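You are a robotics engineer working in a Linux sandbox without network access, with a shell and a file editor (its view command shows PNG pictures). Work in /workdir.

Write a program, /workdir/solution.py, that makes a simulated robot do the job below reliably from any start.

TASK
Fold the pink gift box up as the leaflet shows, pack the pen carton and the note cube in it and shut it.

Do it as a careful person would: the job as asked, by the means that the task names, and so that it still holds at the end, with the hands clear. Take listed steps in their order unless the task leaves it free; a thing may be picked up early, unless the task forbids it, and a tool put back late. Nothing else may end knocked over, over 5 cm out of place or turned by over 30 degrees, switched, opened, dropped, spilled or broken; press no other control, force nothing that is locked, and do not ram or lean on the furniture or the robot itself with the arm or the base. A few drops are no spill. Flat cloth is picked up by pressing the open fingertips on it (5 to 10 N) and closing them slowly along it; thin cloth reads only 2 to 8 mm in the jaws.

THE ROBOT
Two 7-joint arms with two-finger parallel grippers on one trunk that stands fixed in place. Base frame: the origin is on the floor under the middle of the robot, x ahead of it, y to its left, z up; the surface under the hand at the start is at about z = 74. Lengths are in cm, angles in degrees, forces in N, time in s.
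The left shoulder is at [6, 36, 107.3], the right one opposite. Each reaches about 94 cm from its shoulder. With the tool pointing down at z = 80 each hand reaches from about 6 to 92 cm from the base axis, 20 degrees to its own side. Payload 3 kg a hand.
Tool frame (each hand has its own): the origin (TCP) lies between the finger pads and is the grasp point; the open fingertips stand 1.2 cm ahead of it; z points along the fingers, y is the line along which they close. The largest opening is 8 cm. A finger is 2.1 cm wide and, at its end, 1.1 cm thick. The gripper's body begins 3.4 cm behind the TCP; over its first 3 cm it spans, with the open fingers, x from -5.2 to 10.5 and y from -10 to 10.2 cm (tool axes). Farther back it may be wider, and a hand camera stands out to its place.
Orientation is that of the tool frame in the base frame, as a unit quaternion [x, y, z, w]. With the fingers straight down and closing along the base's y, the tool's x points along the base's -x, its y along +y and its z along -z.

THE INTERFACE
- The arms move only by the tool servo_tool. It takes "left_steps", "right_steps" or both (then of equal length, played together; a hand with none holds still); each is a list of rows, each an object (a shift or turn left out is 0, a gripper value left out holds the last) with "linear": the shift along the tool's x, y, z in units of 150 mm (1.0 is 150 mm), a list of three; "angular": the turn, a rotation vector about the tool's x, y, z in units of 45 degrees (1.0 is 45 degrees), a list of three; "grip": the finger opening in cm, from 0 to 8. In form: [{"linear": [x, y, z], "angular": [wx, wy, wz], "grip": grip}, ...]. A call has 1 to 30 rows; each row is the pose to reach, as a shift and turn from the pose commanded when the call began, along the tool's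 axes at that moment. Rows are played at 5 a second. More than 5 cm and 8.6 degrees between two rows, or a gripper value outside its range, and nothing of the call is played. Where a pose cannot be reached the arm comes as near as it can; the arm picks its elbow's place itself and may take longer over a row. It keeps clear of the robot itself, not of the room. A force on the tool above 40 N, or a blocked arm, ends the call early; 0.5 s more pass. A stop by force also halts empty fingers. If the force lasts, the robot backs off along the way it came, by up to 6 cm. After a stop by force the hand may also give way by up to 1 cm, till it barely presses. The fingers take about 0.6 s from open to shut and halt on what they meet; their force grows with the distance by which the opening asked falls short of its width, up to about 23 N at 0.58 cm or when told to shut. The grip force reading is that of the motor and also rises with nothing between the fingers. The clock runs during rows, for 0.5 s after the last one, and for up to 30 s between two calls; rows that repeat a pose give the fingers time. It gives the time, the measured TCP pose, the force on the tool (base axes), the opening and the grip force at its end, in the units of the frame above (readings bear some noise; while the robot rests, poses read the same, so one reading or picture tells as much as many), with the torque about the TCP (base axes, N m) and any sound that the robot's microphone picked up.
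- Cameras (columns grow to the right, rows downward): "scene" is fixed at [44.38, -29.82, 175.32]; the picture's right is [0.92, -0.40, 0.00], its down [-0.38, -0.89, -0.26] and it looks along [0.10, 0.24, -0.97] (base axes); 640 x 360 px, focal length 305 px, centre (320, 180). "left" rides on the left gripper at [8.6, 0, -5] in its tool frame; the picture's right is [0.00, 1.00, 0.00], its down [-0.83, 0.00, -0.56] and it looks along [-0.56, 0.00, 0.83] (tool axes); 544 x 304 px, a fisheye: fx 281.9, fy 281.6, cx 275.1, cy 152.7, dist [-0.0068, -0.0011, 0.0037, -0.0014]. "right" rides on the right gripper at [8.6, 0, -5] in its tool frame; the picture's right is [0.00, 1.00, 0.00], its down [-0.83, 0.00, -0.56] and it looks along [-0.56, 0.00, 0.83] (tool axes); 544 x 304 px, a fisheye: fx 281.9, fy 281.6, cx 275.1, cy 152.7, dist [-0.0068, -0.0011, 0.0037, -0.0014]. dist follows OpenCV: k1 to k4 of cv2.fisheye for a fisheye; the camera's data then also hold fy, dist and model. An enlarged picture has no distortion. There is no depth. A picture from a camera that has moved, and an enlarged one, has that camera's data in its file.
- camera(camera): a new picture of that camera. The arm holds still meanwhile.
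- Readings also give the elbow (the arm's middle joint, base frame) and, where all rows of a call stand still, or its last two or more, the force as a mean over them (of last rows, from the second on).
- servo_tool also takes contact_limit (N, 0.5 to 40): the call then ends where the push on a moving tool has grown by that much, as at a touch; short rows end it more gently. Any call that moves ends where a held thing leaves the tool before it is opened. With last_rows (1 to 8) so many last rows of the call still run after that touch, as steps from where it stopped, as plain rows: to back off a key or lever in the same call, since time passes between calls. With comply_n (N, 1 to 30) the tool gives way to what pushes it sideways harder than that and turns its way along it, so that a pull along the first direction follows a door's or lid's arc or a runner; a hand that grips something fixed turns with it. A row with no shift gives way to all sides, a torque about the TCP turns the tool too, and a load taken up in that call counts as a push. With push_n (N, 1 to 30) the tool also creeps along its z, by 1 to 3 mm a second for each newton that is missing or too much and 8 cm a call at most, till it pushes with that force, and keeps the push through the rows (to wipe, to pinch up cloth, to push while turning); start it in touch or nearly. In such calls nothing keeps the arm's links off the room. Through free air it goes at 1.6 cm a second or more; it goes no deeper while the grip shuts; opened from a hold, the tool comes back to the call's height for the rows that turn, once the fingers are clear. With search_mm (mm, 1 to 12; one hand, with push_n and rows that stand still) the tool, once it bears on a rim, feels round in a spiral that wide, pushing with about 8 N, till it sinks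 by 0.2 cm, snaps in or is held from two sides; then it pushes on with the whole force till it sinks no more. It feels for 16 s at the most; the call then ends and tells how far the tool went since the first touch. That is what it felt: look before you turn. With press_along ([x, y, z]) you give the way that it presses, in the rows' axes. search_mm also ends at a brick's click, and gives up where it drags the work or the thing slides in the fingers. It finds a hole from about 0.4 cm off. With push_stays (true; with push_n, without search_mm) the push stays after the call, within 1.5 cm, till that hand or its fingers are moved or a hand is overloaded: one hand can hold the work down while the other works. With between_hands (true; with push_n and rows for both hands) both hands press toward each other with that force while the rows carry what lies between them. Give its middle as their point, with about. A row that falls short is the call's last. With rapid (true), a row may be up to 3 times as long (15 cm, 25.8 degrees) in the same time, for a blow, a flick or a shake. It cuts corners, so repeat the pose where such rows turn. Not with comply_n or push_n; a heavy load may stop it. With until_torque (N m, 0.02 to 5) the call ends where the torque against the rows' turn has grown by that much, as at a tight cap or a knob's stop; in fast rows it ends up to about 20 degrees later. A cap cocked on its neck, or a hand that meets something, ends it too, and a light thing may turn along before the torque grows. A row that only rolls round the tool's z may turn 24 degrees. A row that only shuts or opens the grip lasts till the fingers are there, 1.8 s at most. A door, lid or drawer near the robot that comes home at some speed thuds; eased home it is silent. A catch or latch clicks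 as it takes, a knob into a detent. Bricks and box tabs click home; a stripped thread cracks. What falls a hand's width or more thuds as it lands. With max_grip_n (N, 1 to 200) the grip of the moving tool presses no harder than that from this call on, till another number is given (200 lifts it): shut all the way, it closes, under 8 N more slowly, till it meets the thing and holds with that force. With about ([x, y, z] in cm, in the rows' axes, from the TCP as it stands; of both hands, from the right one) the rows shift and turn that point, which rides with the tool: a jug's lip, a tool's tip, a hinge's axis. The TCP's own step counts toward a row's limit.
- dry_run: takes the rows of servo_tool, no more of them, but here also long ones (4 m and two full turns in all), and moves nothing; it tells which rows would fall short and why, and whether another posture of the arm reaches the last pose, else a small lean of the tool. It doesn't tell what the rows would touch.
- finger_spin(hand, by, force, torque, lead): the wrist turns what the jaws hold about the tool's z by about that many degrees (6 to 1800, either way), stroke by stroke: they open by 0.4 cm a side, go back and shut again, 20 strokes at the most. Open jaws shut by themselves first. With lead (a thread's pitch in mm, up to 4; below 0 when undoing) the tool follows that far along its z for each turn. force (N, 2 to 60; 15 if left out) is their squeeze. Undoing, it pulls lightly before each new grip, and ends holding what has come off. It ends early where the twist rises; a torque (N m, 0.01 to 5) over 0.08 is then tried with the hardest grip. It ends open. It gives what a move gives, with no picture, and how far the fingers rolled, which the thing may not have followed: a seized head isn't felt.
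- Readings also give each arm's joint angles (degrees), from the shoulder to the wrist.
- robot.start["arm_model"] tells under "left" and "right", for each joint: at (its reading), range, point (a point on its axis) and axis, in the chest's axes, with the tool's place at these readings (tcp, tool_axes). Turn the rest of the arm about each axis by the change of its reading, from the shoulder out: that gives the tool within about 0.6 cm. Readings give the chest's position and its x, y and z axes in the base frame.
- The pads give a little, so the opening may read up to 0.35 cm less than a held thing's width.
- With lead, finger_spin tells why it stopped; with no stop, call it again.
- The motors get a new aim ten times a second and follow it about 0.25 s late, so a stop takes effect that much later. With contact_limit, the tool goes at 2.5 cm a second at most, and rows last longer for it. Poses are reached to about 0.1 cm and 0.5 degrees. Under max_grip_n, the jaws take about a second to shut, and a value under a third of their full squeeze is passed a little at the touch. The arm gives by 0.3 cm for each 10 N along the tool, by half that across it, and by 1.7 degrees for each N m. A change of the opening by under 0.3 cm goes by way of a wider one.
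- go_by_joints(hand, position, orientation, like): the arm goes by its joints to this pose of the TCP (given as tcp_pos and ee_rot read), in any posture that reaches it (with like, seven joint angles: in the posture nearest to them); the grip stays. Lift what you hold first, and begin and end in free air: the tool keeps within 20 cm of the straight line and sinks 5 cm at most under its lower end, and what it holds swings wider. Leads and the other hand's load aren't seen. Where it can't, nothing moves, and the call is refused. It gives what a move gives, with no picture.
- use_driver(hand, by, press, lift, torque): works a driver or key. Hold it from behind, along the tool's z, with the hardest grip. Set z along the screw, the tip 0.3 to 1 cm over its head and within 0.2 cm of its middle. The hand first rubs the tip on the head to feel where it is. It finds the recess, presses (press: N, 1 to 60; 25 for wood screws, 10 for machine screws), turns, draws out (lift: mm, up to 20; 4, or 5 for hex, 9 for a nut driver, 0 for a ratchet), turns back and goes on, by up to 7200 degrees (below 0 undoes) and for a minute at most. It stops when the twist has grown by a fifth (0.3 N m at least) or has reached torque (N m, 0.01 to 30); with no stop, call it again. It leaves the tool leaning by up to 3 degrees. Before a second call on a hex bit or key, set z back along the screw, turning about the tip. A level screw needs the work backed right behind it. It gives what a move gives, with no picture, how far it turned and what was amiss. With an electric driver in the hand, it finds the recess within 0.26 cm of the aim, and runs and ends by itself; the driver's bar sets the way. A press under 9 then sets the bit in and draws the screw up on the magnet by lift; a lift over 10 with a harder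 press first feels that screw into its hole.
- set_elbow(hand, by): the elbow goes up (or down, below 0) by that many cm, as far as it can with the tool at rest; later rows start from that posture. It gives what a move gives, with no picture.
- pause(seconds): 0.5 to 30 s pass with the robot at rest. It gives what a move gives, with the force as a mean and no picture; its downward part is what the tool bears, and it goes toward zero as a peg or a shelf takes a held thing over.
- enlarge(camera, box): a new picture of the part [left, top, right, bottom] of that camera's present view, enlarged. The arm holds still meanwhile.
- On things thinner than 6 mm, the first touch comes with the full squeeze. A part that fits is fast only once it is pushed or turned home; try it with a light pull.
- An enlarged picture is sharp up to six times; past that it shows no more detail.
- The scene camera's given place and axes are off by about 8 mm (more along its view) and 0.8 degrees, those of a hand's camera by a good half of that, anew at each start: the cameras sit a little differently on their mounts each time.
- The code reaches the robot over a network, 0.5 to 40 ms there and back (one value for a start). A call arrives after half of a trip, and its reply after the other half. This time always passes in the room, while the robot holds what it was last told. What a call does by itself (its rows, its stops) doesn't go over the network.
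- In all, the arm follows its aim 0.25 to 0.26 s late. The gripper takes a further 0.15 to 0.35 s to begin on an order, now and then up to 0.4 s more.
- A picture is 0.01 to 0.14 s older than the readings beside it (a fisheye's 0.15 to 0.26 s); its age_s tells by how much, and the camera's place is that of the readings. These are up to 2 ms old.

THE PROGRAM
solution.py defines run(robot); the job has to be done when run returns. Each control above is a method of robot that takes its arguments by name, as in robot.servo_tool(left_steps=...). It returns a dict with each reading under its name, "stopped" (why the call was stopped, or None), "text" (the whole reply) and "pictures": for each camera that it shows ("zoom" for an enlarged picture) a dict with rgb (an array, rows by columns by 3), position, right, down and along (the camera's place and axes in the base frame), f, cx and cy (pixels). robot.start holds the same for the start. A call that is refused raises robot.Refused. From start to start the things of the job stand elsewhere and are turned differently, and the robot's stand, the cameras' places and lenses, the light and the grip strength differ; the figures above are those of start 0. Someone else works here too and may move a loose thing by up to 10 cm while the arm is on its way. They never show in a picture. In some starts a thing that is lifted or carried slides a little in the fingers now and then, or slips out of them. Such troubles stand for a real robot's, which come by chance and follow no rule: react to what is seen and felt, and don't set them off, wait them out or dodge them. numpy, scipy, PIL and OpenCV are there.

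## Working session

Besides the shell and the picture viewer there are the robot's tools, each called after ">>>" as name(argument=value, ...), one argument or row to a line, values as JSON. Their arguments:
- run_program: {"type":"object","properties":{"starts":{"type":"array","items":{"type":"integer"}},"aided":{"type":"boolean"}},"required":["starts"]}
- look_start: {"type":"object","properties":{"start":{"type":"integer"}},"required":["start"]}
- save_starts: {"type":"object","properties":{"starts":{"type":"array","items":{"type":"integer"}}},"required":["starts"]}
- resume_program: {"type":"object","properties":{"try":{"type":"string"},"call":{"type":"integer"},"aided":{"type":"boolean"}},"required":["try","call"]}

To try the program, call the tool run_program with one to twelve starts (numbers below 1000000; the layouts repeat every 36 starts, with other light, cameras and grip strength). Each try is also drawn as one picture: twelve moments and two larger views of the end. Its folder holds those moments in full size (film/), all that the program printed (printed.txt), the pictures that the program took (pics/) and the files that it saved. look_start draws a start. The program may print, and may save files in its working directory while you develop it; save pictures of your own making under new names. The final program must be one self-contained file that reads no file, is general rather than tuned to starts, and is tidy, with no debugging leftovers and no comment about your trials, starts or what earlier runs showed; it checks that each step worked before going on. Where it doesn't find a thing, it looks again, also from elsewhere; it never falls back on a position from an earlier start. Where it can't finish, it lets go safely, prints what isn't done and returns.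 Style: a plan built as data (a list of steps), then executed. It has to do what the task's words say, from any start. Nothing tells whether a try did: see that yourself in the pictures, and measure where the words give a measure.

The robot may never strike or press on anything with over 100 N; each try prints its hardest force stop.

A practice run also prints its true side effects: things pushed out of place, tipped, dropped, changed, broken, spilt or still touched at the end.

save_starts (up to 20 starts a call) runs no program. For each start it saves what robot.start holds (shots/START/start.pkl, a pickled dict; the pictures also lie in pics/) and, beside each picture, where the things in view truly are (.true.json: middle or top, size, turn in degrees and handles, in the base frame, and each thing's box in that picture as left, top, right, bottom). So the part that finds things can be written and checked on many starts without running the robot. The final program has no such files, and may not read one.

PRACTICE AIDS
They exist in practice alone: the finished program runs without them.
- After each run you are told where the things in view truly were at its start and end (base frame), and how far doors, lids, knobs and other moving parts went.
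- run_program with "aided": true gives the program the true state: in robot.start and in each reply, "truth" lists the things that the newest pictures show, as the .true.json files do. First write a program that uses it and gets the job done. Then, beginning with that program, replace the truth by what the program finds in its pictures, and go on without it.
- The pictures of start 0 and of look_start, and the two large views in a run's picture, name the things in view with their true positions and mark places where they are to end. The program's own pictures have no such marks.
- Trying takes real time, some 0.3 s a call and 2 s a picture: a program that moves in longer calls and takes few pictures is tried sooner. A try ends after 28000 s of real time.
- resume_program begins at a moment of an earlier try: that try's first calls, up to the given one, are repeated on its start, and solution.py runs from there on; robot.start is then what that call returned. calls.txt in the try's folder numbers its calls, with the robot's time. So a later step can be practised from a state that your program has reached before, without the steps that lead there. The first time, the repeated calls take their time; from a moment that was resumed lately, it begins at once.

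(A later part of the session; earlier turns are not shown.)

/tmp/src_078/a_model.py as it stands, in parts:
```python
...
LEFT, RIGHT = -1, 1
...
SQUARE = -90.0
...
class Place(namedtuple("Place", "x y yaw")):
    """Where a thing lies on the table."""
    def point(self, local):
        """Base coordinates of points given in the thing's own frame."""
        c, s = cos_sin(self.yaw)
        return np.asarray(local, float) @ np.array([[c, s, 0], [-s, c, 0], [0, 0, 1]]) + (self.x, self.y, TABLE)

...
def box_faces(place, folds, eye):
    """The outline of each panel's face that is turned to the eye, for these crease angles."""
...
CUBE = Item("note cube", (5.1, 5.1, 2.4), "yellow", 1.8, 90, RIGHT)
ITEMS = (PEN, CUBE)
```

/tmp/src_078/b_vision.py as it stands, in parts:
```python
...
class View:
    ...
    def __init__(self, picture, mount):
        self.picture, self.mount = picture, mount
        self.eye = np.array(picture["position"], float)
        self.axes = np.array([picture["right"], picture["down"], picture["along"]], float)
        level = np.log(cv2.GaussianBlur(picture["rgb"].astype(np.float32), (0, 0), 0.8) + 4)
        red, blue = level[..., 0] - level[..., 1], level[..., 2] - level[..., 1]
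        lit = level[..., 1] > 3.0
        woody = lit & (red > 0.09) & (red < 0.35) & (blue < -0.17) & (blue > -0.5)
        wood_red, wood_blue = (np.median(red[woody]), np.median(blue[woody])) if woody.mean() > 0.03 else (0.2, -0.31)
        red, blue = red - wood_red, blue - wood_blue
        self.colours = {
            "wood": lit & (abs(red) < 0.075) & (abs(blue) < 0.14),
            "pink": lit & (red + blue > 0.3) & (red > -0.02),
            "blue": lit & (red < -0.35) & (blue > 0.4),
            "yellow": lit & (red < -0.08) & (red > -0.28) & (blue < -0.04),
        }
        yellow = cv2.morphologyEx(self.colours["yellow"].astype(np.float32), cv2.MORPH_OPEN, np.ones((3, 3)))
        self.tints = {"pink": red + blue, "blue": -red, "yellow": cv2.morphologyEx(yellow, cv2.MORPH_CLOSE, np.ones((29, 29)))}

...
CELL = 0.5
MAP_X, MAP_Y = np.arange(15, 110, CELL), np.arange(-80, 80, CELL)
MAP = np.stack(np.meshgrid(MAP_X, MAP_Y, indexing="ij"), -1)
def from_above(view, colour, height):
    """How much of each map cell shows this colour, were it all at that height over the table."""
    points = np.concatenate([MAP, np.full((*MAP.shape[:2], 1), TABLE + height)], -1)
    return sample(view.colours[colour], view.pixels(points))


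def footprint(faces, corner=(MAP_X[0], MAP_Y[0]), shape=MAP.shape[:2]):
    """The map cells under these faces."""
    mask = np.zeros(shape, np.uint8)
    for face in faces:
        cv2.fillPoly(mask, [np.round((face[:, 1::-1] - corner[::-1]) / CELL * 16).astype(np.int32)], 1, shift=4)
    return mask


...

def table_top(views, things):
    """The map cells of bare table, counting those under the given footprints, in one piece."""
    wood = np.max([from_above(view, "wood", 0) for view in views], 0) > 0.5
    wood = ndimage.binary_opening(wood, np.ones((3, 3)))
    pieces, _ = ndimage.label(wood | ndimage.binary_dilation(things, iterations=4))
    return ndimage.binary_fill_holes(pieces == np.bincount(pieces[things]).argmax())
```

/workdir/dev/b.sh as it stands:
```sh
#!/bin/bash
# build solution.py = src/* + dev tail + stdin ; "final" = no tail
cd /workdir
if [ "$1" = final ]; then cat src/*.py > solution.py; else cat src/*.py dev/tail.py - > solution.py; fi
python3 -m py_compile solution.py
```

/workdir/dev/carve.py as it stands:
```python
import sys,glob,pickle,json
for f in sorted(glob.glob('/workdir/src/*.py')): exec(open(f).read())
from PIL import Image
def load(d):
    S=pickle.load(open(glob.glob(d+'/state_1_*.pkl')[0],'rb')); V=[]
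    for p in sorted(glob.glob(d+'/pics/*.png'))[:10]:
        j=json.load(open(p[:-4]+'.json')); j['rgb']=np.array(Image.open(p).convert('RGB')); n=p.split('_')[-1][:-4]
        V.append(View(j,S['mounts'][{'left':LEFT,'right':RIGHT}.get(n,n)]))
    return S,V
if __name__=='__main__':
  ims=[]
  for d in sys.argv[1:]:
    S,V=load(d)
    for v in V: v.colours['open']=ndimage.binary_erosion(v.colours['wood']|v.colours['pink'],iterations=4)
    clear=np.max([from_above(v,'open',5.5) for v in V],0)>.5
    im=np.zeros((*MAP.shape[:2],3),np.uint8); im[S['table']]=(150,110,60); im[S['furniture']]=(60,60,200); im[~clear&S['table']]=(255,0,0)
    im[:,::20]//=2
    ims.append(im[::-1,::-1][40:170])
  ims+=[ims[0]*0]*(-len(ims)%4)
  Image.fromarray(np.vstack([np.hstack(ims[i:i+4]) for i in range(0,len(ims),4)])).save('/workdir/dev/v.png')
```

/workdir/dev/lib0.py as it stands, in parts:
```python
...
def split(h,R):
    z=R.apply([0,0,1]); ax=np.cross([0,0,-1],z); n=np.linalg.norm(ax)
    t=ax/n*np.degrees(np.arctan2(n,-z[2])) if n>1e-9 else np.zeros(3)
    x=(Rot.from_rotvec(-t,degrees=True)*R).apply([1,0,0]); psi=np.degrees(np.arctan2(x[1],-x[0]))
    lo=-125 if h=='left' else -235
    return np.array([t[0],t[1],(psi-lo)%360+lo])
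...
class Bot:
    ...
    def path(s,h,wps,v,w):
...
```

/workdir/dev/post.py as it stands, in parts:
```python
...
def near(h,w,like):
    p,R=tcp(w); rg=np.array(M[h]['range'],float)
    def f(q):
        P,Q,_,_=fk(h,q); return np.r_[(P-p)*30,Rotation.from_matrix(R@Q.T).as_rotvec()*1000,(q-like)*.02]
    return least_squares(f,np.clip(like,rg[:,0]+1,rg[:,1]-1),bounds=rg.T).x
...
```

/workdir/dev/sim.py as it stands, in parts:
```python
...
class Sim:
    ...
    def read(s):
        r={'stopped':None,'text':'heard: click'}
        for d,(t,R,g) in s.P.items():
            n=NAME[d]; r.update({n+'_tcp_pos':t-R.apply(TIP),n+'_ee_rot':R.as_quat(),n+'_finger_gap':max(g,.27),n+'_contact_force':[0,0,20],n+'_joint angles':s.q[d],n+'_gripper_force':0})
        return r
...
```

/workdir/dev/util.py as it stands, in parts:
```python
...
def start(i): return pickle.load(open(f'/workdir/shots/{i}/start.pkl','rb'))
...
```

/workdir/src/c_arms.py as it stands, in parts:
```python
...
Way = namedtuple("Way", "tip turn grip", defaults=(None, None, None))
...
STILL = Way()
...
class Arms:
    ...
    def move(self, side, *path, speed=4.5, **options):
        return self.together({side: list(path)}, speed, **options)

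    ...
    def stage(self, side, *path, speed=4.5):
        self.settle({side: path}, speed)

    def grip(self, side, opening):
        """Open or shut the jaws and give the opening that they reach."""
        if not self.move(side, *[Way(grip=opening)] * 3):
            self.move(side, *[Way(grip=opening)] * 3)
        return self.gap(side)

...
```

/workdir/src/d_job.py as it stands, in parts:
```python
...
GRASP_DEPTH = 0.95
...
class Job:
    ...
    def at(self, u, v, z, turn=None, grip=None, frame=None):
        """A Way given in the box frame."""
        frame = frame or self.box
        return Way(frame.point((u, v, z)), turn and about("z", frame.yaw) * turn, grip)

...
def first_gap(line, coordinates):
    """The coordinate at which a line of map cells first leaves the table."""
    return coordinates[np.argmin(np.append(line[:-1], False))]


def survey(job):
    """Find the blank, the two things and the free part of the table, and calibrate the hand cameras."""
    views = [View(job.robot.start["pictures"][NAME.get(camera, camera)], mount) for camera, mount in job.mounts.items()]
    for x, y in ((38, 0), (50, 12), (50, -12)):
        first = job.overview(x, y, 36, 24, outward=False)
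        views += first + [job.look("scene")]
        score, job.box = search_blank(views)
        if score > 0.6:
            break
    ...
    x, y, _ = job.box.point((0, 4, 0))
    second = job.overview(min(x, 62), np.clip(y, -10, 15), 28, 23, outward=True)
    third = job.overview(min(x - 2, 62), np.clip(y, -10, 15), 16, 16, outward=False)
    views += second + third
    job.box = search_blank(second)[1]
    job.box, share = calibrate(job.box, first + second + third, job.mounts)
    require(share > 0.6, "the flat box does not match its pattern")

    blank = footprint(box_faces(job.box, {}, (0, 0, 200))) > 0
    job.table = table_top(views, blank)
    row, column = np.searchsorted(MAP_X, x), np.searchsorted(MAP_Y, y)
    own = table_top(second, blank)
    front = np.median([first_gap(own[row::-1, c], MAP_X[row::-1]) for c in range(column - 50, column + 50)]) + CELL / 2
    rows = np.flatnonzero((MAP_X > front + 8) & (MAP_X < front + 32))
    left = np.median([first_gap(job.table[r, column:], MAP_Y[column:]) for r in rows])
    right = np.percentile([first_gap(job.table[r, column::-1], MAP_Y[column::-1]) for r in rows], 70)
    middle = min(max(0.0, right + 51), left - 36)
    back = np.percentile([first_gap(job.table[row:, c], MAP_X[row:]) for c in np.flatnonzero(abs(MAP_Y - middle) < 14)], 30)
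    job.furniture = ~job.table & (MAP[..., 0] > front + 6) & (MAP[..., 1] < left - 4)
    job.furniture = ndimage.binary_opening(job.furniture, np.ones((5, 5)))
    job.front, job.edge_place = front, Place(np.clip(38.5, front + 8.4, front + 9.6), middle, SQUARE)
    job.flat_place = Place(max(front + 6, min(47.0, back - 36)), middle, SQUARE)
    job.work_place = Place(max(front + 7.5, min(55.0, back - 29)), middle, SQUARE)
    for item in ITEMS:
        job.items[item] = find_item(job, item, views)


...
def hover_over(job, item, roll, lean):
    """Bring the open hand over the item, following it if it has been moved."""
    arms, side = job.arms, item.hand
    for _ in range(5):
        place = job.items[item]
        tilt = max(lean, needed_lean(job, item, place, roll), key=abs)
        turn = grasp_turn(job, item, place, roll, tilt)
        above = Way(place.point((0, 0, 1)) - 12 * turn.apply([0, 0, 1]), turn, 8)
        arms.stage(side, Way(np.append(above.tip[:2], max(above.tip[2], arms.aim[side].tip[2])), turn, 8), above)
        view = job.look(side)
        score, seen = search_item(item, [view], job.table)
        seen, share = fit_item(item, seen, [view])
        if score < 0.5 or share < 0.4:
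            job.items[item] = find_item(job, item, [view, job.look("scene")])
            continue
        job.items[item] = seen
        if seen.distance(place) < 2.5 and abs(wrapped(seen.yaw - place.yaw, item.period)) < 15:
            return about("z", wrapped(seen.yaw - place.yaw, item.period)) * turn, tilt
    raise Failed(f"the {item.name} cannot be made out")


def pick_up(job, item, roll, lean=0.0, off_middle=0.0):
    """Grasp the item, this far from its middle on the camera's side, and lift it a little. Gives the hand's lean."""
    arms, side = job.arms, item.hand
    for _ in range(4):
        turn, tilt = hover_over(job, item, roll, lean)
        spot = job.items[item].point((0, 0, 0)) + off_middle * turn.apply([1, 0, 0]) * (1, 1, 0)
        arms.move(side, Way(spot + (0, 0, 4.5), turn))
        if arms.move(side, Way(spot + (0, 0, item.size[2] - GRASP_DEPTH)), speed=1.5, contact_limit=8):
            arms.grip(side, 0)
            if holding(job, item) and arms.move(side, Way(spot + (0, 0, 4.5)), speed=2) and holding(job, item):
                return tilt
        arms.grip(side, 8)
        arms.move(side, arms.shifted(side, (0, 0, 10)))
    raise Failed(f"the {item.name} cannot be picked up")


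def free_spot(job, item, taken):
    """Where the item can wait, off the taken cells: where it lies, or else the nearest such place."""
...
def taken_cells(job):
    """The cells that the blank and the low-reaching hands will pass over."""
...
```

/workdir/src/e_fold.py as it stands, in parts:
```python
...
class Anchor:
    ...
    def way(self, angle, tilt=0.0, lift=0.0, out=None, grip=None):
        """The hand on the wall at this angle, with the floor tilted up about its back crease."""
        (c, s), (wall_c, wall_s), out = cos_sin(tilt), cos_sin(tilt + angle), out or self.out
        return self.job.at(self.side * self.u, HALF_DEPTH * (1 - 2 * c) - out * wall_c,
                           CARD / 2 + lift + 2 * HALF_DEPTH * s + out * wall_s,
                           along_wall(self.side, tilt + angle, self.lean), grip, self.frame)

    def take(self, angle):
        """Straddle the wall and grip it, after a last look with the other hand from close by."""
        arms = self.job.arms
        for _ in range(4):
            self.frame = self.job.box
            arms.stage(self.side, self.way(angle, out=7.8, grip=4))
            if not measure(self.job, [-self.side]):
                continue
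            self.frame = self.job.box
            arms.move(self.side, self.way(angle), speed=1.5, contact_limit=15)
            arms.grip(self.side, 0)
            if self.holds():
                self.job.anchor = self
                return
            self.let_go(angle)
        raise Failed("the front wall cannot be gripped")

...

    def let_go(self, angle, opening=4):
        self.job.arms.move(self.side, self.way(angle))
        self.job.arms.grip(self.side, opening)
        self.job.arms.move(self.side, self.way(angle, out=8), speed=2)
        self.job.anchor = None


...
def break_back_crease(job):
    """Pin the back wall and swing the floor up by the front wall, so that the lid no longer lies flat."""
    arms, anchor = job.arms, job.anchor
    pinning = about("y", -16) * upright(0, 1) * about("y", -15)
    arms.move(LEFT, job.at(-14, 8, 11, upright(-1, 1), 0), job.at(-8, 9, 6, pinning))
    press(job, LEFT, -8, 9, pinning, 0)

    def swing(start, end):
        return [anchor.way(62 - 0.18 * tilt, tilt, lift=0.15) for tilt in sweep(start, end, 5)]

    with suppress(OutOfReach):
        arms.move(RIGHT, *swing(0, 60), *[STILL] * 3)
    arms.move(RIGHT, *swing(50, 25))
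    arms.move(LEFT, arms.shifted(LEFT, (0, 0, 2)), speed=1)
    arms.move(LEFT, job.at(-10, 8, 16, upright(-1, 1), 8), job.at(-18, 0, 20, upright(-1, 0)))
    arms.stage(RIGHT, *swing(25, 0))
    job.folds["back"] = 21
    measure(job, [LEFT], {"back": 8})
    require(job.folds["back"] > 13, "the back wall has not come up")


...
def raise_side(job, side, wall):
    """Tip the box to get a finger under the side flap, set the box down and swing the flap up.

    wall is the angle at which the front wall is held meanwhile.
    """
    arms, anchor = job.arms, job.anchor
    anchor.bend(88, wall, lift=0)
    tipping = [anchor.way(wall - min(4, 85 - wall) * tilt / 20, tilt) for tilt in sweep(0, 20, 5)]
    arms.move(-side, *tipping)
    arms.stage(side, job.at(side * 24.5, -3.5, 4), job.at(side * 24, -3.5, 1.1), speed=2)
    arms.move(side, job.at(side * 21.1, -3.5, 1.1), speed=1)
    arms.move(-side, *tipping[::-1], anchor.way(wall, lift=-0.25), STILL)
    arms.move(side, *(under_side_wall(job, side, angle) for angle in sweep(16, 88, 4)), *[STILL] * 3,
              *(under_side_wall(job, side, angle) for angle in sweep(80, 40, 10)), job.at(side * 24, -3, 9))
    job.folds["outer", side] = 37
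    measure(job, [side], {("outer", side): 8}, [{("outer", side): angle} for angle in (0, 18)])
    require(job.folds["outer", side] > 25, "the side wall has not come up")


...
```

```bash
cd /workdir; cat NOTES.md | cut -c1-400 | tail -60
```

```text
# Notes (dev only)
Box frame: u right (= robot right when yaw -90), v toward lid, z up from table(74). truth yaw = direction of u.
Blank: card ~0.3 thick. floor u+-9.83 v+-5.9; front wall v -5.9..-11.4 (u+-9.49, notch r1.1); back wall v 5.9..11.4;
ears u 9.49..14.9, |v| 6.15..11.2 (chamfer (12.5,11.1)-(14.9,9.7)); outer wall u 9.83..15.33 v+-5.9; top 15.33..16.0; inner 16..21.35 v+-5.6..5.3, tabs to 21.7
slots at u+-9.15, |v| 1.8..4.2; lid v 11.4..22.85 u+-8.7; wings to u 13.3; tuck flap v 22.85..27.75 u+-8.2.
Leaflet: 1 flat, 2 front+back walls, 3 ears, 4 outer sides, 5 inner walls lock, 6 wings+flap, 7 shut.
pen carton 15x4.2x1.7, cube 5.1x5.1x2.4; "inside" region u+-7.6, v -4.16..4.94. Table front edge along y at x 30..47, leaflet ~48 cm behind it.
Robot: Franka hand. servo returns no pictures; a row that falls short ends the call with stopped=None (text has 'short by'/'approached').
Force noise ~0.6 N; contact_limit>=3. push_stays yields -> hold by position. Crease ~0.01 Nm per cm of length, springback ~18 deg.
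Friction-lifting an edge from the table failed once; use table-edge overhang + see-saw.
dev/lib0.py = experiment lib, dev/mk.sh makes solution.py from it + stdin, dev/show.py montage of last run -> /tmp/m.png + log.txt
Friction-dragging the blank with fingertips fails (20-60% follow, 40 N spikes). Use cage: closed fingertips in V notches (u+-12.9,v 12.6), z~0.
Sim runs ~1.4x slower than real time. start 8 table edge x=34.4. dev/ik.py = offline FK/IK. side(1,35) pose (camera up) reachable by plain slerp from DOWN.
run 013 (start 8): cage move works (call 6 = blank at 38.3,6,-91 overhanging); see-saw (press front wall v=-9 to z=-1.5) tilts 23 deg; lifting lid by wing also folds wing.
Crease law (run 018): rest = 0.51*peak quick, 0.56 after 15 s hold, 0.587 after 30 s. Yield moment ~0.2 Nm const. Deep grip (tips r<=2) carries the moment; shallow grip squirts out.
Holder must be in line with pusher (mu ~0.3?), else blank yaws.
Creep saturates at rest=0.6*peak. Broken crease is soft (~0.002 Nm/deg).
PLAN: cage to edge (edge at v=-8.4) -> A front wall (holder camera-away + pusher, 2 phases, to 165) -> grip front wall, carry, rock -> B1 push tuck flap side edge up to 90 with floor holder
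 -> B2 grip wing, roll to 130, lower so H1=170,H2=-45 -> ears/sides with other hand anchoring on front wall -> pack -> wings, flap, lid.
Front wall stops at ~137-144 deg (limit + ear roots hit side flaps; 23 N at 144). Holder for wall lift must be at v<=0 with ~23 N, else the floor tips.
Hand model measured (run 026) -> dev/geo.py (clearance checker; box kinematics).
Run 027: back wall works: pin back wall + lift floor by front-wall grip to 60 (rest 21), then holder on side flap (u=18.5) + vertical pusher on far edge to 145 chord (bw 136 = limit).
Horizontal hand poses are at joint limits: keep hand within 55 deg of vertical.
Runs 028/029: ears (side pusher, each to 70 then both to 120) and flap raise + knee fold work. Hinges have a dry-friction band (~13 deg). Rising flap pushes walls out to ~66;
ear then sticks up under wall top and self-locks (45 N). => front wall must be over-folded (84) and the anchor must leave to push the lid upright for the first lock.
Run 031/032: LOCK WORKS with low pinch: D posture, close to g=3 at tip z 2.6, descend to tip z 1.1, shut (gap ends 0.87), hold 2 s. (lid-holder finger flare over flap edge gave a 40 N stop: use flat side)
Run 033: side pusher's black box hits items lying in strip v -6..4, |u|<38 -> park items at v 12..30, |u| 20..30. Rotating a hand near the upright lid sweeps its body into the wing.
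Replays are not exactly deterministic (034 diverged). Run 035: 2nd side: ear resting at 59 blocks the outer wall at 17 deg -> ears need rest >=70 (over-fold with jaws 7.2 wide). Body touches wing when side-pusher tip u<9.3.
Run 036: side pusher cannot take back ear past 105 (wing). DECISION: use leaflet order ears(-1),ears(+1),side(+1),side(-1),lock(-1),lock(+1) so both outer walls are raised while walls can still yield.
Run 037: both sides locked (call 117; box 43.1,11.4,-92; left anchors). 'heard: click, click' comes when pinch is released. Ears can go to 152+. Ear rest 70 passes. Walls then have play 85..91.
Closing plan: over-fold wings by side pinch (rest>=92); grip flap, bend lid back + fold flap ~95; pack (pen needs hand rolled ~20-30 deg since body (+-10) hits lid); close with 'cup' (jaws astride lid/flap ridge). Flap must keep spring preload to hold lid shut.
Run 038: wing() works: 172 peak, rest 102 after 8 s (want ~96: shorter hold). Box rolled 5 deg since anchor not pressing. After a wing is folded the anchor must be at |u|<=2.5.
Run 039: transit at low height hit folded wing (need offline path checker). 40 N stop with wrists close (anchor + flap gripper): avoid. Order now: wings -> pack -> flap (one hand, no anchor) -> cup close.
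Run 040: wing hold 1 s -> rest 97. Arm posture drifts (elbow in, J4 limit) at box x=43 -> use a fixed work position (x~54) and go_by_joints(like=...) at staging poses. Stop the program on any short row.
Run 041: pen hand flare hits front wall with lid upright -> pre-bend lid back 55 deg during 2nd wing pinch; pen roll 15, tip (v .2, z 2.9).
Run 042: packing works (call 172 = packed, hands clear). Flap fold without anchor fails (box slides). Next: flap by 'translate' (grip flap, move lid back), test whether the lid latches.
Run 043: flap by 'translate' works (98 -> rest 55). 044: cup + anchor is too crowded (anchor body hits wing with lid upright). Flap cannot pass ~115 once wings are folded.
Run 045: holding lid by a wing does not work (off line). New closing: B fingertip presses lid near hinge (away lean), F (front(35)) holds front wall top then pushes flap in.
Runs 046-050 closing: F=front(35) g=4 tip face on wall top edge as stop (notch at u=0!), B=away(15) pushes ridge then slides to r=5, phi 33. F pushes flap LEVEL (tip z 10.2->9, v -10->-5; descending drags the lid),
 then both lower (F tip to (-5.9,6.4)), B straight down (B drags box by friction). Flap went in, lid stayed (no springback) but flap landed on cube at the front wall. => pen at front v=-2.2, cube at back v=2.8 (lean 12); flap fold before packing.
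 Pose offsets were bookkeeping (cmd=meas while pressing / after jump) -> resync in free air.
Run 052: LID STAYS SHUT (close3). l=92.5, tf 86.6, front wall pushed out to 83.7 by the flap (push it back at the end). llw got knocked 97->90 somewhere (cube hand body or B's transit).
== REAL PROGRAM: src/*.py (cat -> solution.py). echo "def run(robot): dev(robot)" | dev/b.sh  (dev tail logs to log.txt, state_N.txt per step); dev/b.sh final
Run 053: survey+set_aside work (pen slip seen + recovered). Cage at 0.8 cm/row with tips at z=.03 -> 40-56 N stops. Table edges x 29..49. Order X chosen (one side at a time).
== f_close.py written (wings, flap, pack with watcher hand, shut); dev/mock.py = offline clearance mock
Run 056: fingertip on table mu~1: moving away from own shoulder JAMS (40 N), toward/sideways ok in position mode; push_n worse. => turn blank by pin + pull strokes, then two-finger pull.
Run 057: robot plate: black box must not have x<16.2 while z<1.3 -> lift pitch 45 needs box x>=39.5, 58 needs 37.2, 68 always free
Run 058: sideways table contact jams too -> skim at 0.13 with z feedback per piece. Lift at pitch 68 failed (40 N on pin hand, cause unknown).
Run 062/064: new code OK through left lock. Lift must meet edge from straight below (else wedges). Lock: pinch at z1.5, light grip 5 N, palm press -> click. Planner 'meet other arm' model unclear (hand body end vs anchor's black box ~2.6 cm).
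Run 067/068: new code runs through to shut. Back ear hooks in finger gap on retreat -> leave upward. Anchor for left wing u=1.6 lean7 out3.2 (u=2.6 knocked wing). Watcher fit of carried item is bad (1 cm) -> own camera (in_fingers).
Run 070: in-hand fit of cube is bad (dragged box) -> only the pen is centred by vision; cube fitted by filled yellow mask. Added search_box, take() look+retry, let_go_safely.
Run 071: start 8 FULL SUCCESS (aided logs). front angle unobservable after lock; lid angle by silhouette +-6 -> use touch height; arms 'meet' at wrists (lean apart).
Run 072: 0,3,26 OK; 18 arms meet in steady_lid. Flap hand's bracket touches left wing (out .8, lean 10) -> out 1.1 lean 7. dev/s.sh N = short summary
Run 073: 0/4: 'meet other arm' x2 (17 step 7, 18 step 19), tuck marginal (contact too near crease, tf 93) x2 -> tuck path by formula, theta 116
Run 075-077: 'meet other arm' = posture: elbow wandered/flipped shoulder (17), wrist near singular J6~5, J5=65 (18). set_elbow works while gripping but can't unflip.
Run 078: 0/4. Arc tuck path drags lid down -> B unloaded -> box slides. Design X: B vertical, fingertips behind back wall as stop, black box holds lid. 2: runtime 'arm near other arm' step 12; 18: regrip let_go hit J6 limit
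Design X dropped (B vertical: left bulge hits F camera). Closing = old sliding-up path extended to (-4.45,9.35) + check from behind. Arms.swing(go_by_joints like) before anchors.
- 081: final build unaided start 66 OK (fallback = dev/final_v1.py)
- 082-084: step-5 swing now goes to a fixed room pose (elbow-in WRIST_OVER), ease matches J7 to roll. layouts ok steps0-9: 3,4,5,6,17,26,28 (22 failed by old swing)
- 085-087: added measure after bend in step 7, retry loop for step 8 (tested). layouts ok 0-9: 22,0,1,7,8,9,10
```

```bash
cd /workdir; python3 - <<'E'
import pickle,glob
S=pickle.load(open(sorted(glob.glob('shots/*/start.pkl'))[0],'rb'))
for s in ('left','right'):
    m=S['arm_model'][s]
    J=m['joints'] if 'joints' in m else m
    print([ (j['at'],j['range']) for j in J] if isinstance(J,list) else J)
E
grep -h -A3 "== 11\|== 20" runs/088_start49/log.txt runs/088_start56/log.txt runs/088_start71/log.txt -A6 | cut -c1-150 | grep -v "^--" | awk 'NR%7==6' ; ls shots | tr '\n' ' '; cat shots/8/pics/*scene*.true.json | python3 -c "
import json,sys
d=json.load(sys.stdin); d=d if isinstance(d,list) else d.get('things')
for t in d:
    if 'gift' not in t['name']: print({k:v for k,v in t.items() if k!='box'})"
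```

```text
{'at': [16.01, 14.31, 4.6, 98.8, -1.23, 66.94, 20.97], 'range': [[-164.0, 164.0], [-99.0, 99.0], [-164.0, 164.0], [6.0, 174.0], [-164.0, 164.0], [-33.0, 179.0], [-209.0, 119.0]], 'point': [[6.0, 36.0, 0.0], [6.0, 36.0, 0.0], [13.51, 33.85, 30.62], [20.98, 31.01, 28.59], [57.06, 17.39, 21.14], [57.06, 17.39, 21.14], [65.28, 14.25, 10.43]], 'axis': [[0.0, 0.0, -1.0], [0.2757, 0.9612, 0.0], [-0.2376, 0.0682, -0.969], [0.3495, 0.9367, -0.0198], [-0.8593, 0.3289, 0.3917], [0.3575, 0.9339, 0.0], [0.0001, 0.0, 1.0]], 'slides': [False, False, False, False, False, False, False], 'tcp': [65.28, 14.25, 0.43], 'tool_axes': [[-1.0, -0.0004, 0.0001], [-0.0004, 1.0, 0.0], [-0.0001, 0.0, -1.0]]}
{'at': [7.07, -4.24, 4.96, 139.08, 0.52, 45.13, 11.63], 'range': [[-164.0, 164.0], [-99.0, 99.0], [-164.0, 164.0], [6.0, 174.0], [-164.0, 164.0], [-33.0, 179.0], [-209.0, 119.0]], 'point': [[6.0, -36.0, 0.0], [6.0, -36.0, 0.0], [3.68, -36.29, 31.51], [11.73, -34.57, 32.12], [44.07, -27.82, 10.88], [44.07, -27.82, 10.88], [52.69, -26.05, 0.18]], 'axis': [[0.0, 0.0, 1.0], [-0.123, 0.9924, 0.0], [-0.0733, -0.0091, 0.9973], [-0.2082, 0.9781, -0.0064], [0.6942, 0.1432, -0.7054], [-0.202, 0.9794, 0.0], [0.0001, 0.0, -1.0]], 'slides': [False, False, False, False, False, False, False], 'tcp': [52.69, -26.05, -9.82], 'tool_axes': [[-1.0, -0.0004, -0.0001], [-0.0004, 1.0, 0.0], [0.0001, 0.0, -1.0]]}
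  #140 r(7.0,-6.6,2.4) F[-1 1 6] g0.29 box(55.0, 1.2, -90.0, 0) fw=73 liw=4 low=8 lwt=5
  #209 l(-7.0,-6.2,2.6) F[-2 -1 8] g0.27 box(54.9, 1.2, -90.0, 3) riw=5 row=7 rwt=5
  #129 r(6.9,-6.5,2.5) F[1 -1 6] g0.24 box(56.7, 0.0, -90.0, 0) bw=73 fw=73 liw=4 low=8 lwt=5
  #197 l(-7.1,-6.3,2.5) F[-2 -1 5] g0.25 box(56.5, 0.1, -90.0, 3) riw=4 row=8 rwt=4
  #132 r(7.0,-6.6,2.4) F[0 -1 3] g0.26 box(49.8, 0.0, -90.0, 0) bw=73 fw=73 liw=4 low=8 lwt=4
  #196 l(-7.4,-6.2,2.5) F[-2 0 7] g0.27 box(49.4, 0.2, -90.0, 3) riw=4 row=8 rwt=4
0 1 10 11 12 13 14 15 16 17 18 19 2 20 21 22 23 24 25 26 27 28 29 3 30 31 32 33 34 35 4 5 6 7 8 9 {'name': 'pen carton', 'centre': [66.5, 27.7, 74.8], 'size': [15.0, 4.2, 1.7], 'yaw': -132.0, 'tilt': 0, 'foot_top_z': [74.0, 75.7]}
{'name': 'note cube', 'centre': [40.2, -30.6, 75.2], 'size': [5.1, 5.1, 2.4], 'yaw': 105.0, 'tilt': 0, 'foot_top_z': [74.0, 76.4]}
```

```bash
cd /workdir; python3 - <<'E'
import re
def sub(f,a,b):
    s=open(f).read(); assert s.count(a)==1,(f,a,s.count(a)); open(f,'w').write(s.replace(a,b))
sub('src/e_fold.py','''    def let_go(self, angle, opening=4):''','''    def set_down(self, path):
        """Follow a path that ends with the floor on the table. A wall that has crept in the fingers is gripped anew."""
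        arms = self.job.arms
        if not arms.move(self.side, *path, STILL, contact_limit=18):
            arms.grip(self.side, 1.5)
            arms.stage(self.side, path[-1])
            arms.grip(self.side, 0)

    def let_go(self, angle, opening=4):''')
sub('src/e_fold.py','''    arms.stage(RIGHT, *swing(25, 0))
''','''    anchor.set_down(swing(25, 0))
    arms.stage(RIGHT)
''')
sub('src/e_fold.py','''    arms.move(-side, *tipping[::-1], anchor.way(wall, lift=-0.25), STILL)
''','''    anchor.set_down(tipping[::-1])
    arms.move(-side, anchor.way(wall, lift=-0.25), STILL)
''')
sub('src/b_vision.py','''        yellow = cv2.morphologyEx(self''','''        self.colours["open"] = ndimage.binary_erosion(self.colours["wood"] | self.colours["pink"], iterations=3)
        yellow = cv2.morphologyEx(self''')
sub('src/b_vision.py','''def table_top(views, things):''','''def open_air(views, height):
    """The map cells that some camera sees through at this height, which rules out thin upright things."""
    return np.max([from_above(view, "open", height) for view in views], 0) > 0.5


def table_top(views, things):''')
s=open('src/d_job.py').read()
a=s.index('    blank = footprint(box_faces(job.box'); b=s.index('    for item in ITEMS:\n        job.items[item] = find_item')
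old=s[a:b]
s=s[:a]+'    map_table(job, views, second)\n'+s[b:]
new='''def map_table(job, views, close_views):
    """Find the table's front edge and what stands round the free part, and choose the places to work at."""
    blank = footprint(box_faces(job.box, {}, (0, 0, 200))) > 0
    x, y, _ = job.box.point((0, 4, 0))
    row, column = np.searchsorted(MAP_X, x), np.searchsorted(MAP_Y, y)
    job.table, near = table_top(views, blank), table_top(close_views, blank)
    free = job.table & open_air(views, 5.5)
    front = np.median([first_gap(near[row::-1, c], MAP_X[row::-1]) for c in range(column - 50, column + 50)]) + CELL / 2
    rows = np.flatnonzero((MAP_X > front + 8) & (MAP_X < front + 32))
    left = np.median([first_gap(job.table[r, column:], MAP_Y[column:]) for r in rows])
    right = np.median([first_gap(free[r, column::-1], MAP_Y[column::-1]) for r in rows])
    middle = min(max(0.0, right + 46), left - 36)
    back = np.percentile([first_gap(job.table[row:, c], MAP_X[row:]) for c in np.flatnonzero(abs(MAP_Y - middle) < 14)], 30)
    unknown = ~job.table & (MAP[..., 0] > front + 6) & (MAP[..., 1] < left - 4)
    job.furniture = ndimage.binary_opening(unknown, np.ones((5, 5))) | (MAP[..., 1] < right - 4)
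    job.front, job.edge_place = front, Place(np.clip(38.5, front + 8.4, front + 9.6), middle, SQUARE)
    job.flat_place = Place(max(front + 6, min(47.0, back - 36)), middle, SQUARE)
    job.work_place = Place(max(front + 7.5, min(55.0, back - 29)), middle, SQUARE)


'''
s=s.replace('def survey(job):',new+'def survey(job):')
s=s.replace('''        arms.move(side, Way(spot + (0, 0, 4.5), turn))
        if arms.move(side, Way(spot + (0, 0, item.size[2] - GRASP_DEPTH)), speed=1.5, contact_limit=8):''','''        grasp = Way(spot + (0, 0, item.size[2] - GRASP_DEPTH))
        if arms.move(side, Way(spot + (0, 0, 4.5), turn), grasp, speed=1.5, contact_limit=8):''')
s=s.replace('''    arms, side = job.arms, item.hand
    for _ in range(4):
        spot = free_spot''','''    arms, side = job.arms, item.hand
    for _ in range(6):
        spot = free_spot''')
open('src/d_job.py','w').write(s)
sub('src/f_close.py','''    for _ in range(4):
        lean = pick_up''','''    for _ in range(6):
        lean = pick_up''')
E
cat > dev/mt.py <<'E'
exec(open('/workdir/dev/carve.py').read().split("if __name__")[0])
import os
seen=set()
class J: pass
for d in sorted(glob.glob('/workdir/runs/*'))[::-1]:
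    n=int(d.split('start')[-1])
    if n%36 in seen or not glob.glob(d+'/state_1_*.pkl') or int(os.path.basename(d)[:3])<70: continue
    try: S,V=load(d)
    except Exception as e: continue
    if len(V)<10: continue
    seen.add(n%36)
    job=J(); job.box=Place(*S['box']); map_table(job,V,V[6:8]); job.items={it:Place(*S['items'][it.name]) for it in ITEMS}
    try: sp=[np.round(free_spot(job,it,taken_cells(job))).tolist() for it in ITEMS]
    except Failed as e: sp=e
    edge=MAP_Y[np.argmin(job.furniture[0])]
    print(n,'front %.1f (%.1f)'%(job.front,S['front']),'work',np.round(job.work_place[:2],1),'was',np.round(S['work_place'][:2],1),'furn y',edge,'cube',np.round(job.items[CUBE][:2]),sp)
E
python3 dev/mt.py; ls runs/088_start49/pics | head -12
```

```text
71 front 29.8 (29.8) work [49.5  4. ] was [49.5  0. ] furn y -46.0 cube [ 42. -14.] [[44.0, 42.0, 0.0], [40.0, -35.0, 0.0]]
56 front 49.0 (49.0) work [56.5  0. ] was [56.5  0. ] furn y -50.0 cube [ 58. -20.] [[76.0, 33.0, 162.0], [72.0, -28.0, 0.0]]
49 front 39.8 (39.8) work [55.  0.] was [55.  1.] furn y -50.5 cube [ 58. -26.] [[70.0, 36.0, 114.0], [44.0, -39.0, 0.0]]
47 front 39.8 (39.8) work [55.  0.] was [55.  0.] furn y -51.0 cube [ 66. -30.] [[56.0, 38.0, 0.0], [64.0, -39.0, 0.0]]
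58 front 34.8 (34.8) work [53.5  0. ] was [53.5  0. ] furn y -59.0 cube [ 42. -31.] [[72.0, 28.0, 90.0], [40.0, -39.0, 0.0]]
46 front 34.2 (34.2) work [55.  0.] was [55.  0.] furn y -54.5 cube [ 46. -26.] [[48.0, 38.0, 0.0], [44.0, -39.0, 0.0]]
45 front 34.2 (34.2) work [52.5  0. ] was [52.5  0. ] furn y -50.0 cube [ 42. -28.] [[48.0, 38.0, 0.0], [40.0, -39.0, 0.0]]
44 front 31.8 (31.8) work [50.  0.] was [50.  0.] furn y -54.5 cube [ 40. -30.] [[69.0, 30.0, 90.0], [39.0, -39.0, 0.0]]
43 front 39.8 (39.8) work [55.   8.5] was [55.   5.5] furn y -41.5 cube [ 48. -18.] [[63.0, 47.0, 0.0], [46.0, -30.0, 0.0]]
37 front 44.2 (44.2) work [55.  4.] was [55.  0.] furn y -46.0 cube [ 57. -10.] [[58.0, 44.0, 0.0], [70.0, -24.0, 0.0]]
36 front 49.2 (49.2) work [56.8  0. ] was [56.8  0. ] furn y -65.0 cube [ 67. -44.] [[76.0, 28.0, 90.0], [67.0, -44.0, 0.0]]
64 front 34.2 (34.2) work [53.5  0. ] was [53.5  0. ] furn y -54.5 cube [ 53. -38.] [[69.0, 39.0, 0.0], [53.0, -38.0, 78.0]]
62 front 39.2 (39.2) work [55.  0.] was [55.  0.] furn y -54.5 cube [ 58. -22.] [[58.0, 38.0, 0.0], [56.0, -39.0, 0.0]]
53 front 43.8 (43.8) work [55.  0.] was [55.  0.] furn y -50.0 cube [ 64. -33.] [[53.0, 38.0, 0.0], [70.0, -34.0, 0.0]]
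42 front 39.8 (39.8) work [55.  4.] was [55.  0.] furn y -46.0 cube [ 48. -16.] [[57.0, 42.0, 0.0], [46.0, -35.0, 0.0]]
41 front 39.2 (39.2) work [55.  4.] was [55.   5.5] furn y -46.0 cube [ 46. -21.] [[70.0, 38.0, 90.0], [43.0, -35.0, 0.0]]
40 front 44.8 (44.8) work [55.   0.5] was [55.  0.] furn y -49.5 cube [ 50. -26.] [[56.0, 42.0, 0.0], [48.0, -38.0, 0.0]]
39 front 44.8 (44.8) work [55.   8.5] was [55.   5.5] furn y -41.5 cube [ 52. -14.] [[60.0, 47.0, 6.0], [49.0, -30.0, 0.0]]
31 front 48.8 (48.8) work [56.2  0. ] was [56.2  0. ] furn y -59.0 cube [ 86. -19.] [[76.0, 26.0, 90.0], [81.0, -22.0, 0.0]]
30 front 27.8 (27.8) work [48.5  4. ] was [48.5  6. ] furn y -46.0 cube [ 52. -27.] [[50.0, 42.0, 0.0], [56.0, -35.0, 0.0]]
23 front 34.2 (34.2) work [55.  0.] was [55.  0.] furn y -59.0 cube [ 49. -41.] [[74.0, 26.0, 90.0], [49.0, -41.0, 18.0]]
16 front 29.2 (29.2) work [50.5  4. ] was [50.5  1. ] furn y -46.0 cube [ 44. -18.] [[58.0, 48.0, 0.0], [42.0, -35.0, 0.0]]
12 front 44.8 (44.8) work [55.   8.5] was [55.   5.5] furn y -41.5 cube [ 74. -12.] [[62.0, 47.0, 0.0], [71.0, -20.0, 0.0]]
2 front 39.2 (39.2) work [55.  0.] was [55.  0.] furn y -59.0 cube [ 48. -46.] [[74.0, 28.0, 90.0], [48.0, -46.0, 12.0]]
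18 front 39.8 (39.8) work [55.  8.] was [55.  10.5] furn y -42.0 cube [50. -3.] [[74.0, 54.0, 0.0], [42.0, -31.0, 0.0]]
000_left.json
000_left.png
000_right.json
000_right.png
000_scene.json
000_scene.png
002_left.json
002_left.png
003_right.json
003_right.png
004_scene.json
004_scene.png
```

```bash
cd /workdir; echo "def run(robot): dev(robot,peek=False)" | dev/b.sh
```

```text
(no output)
```

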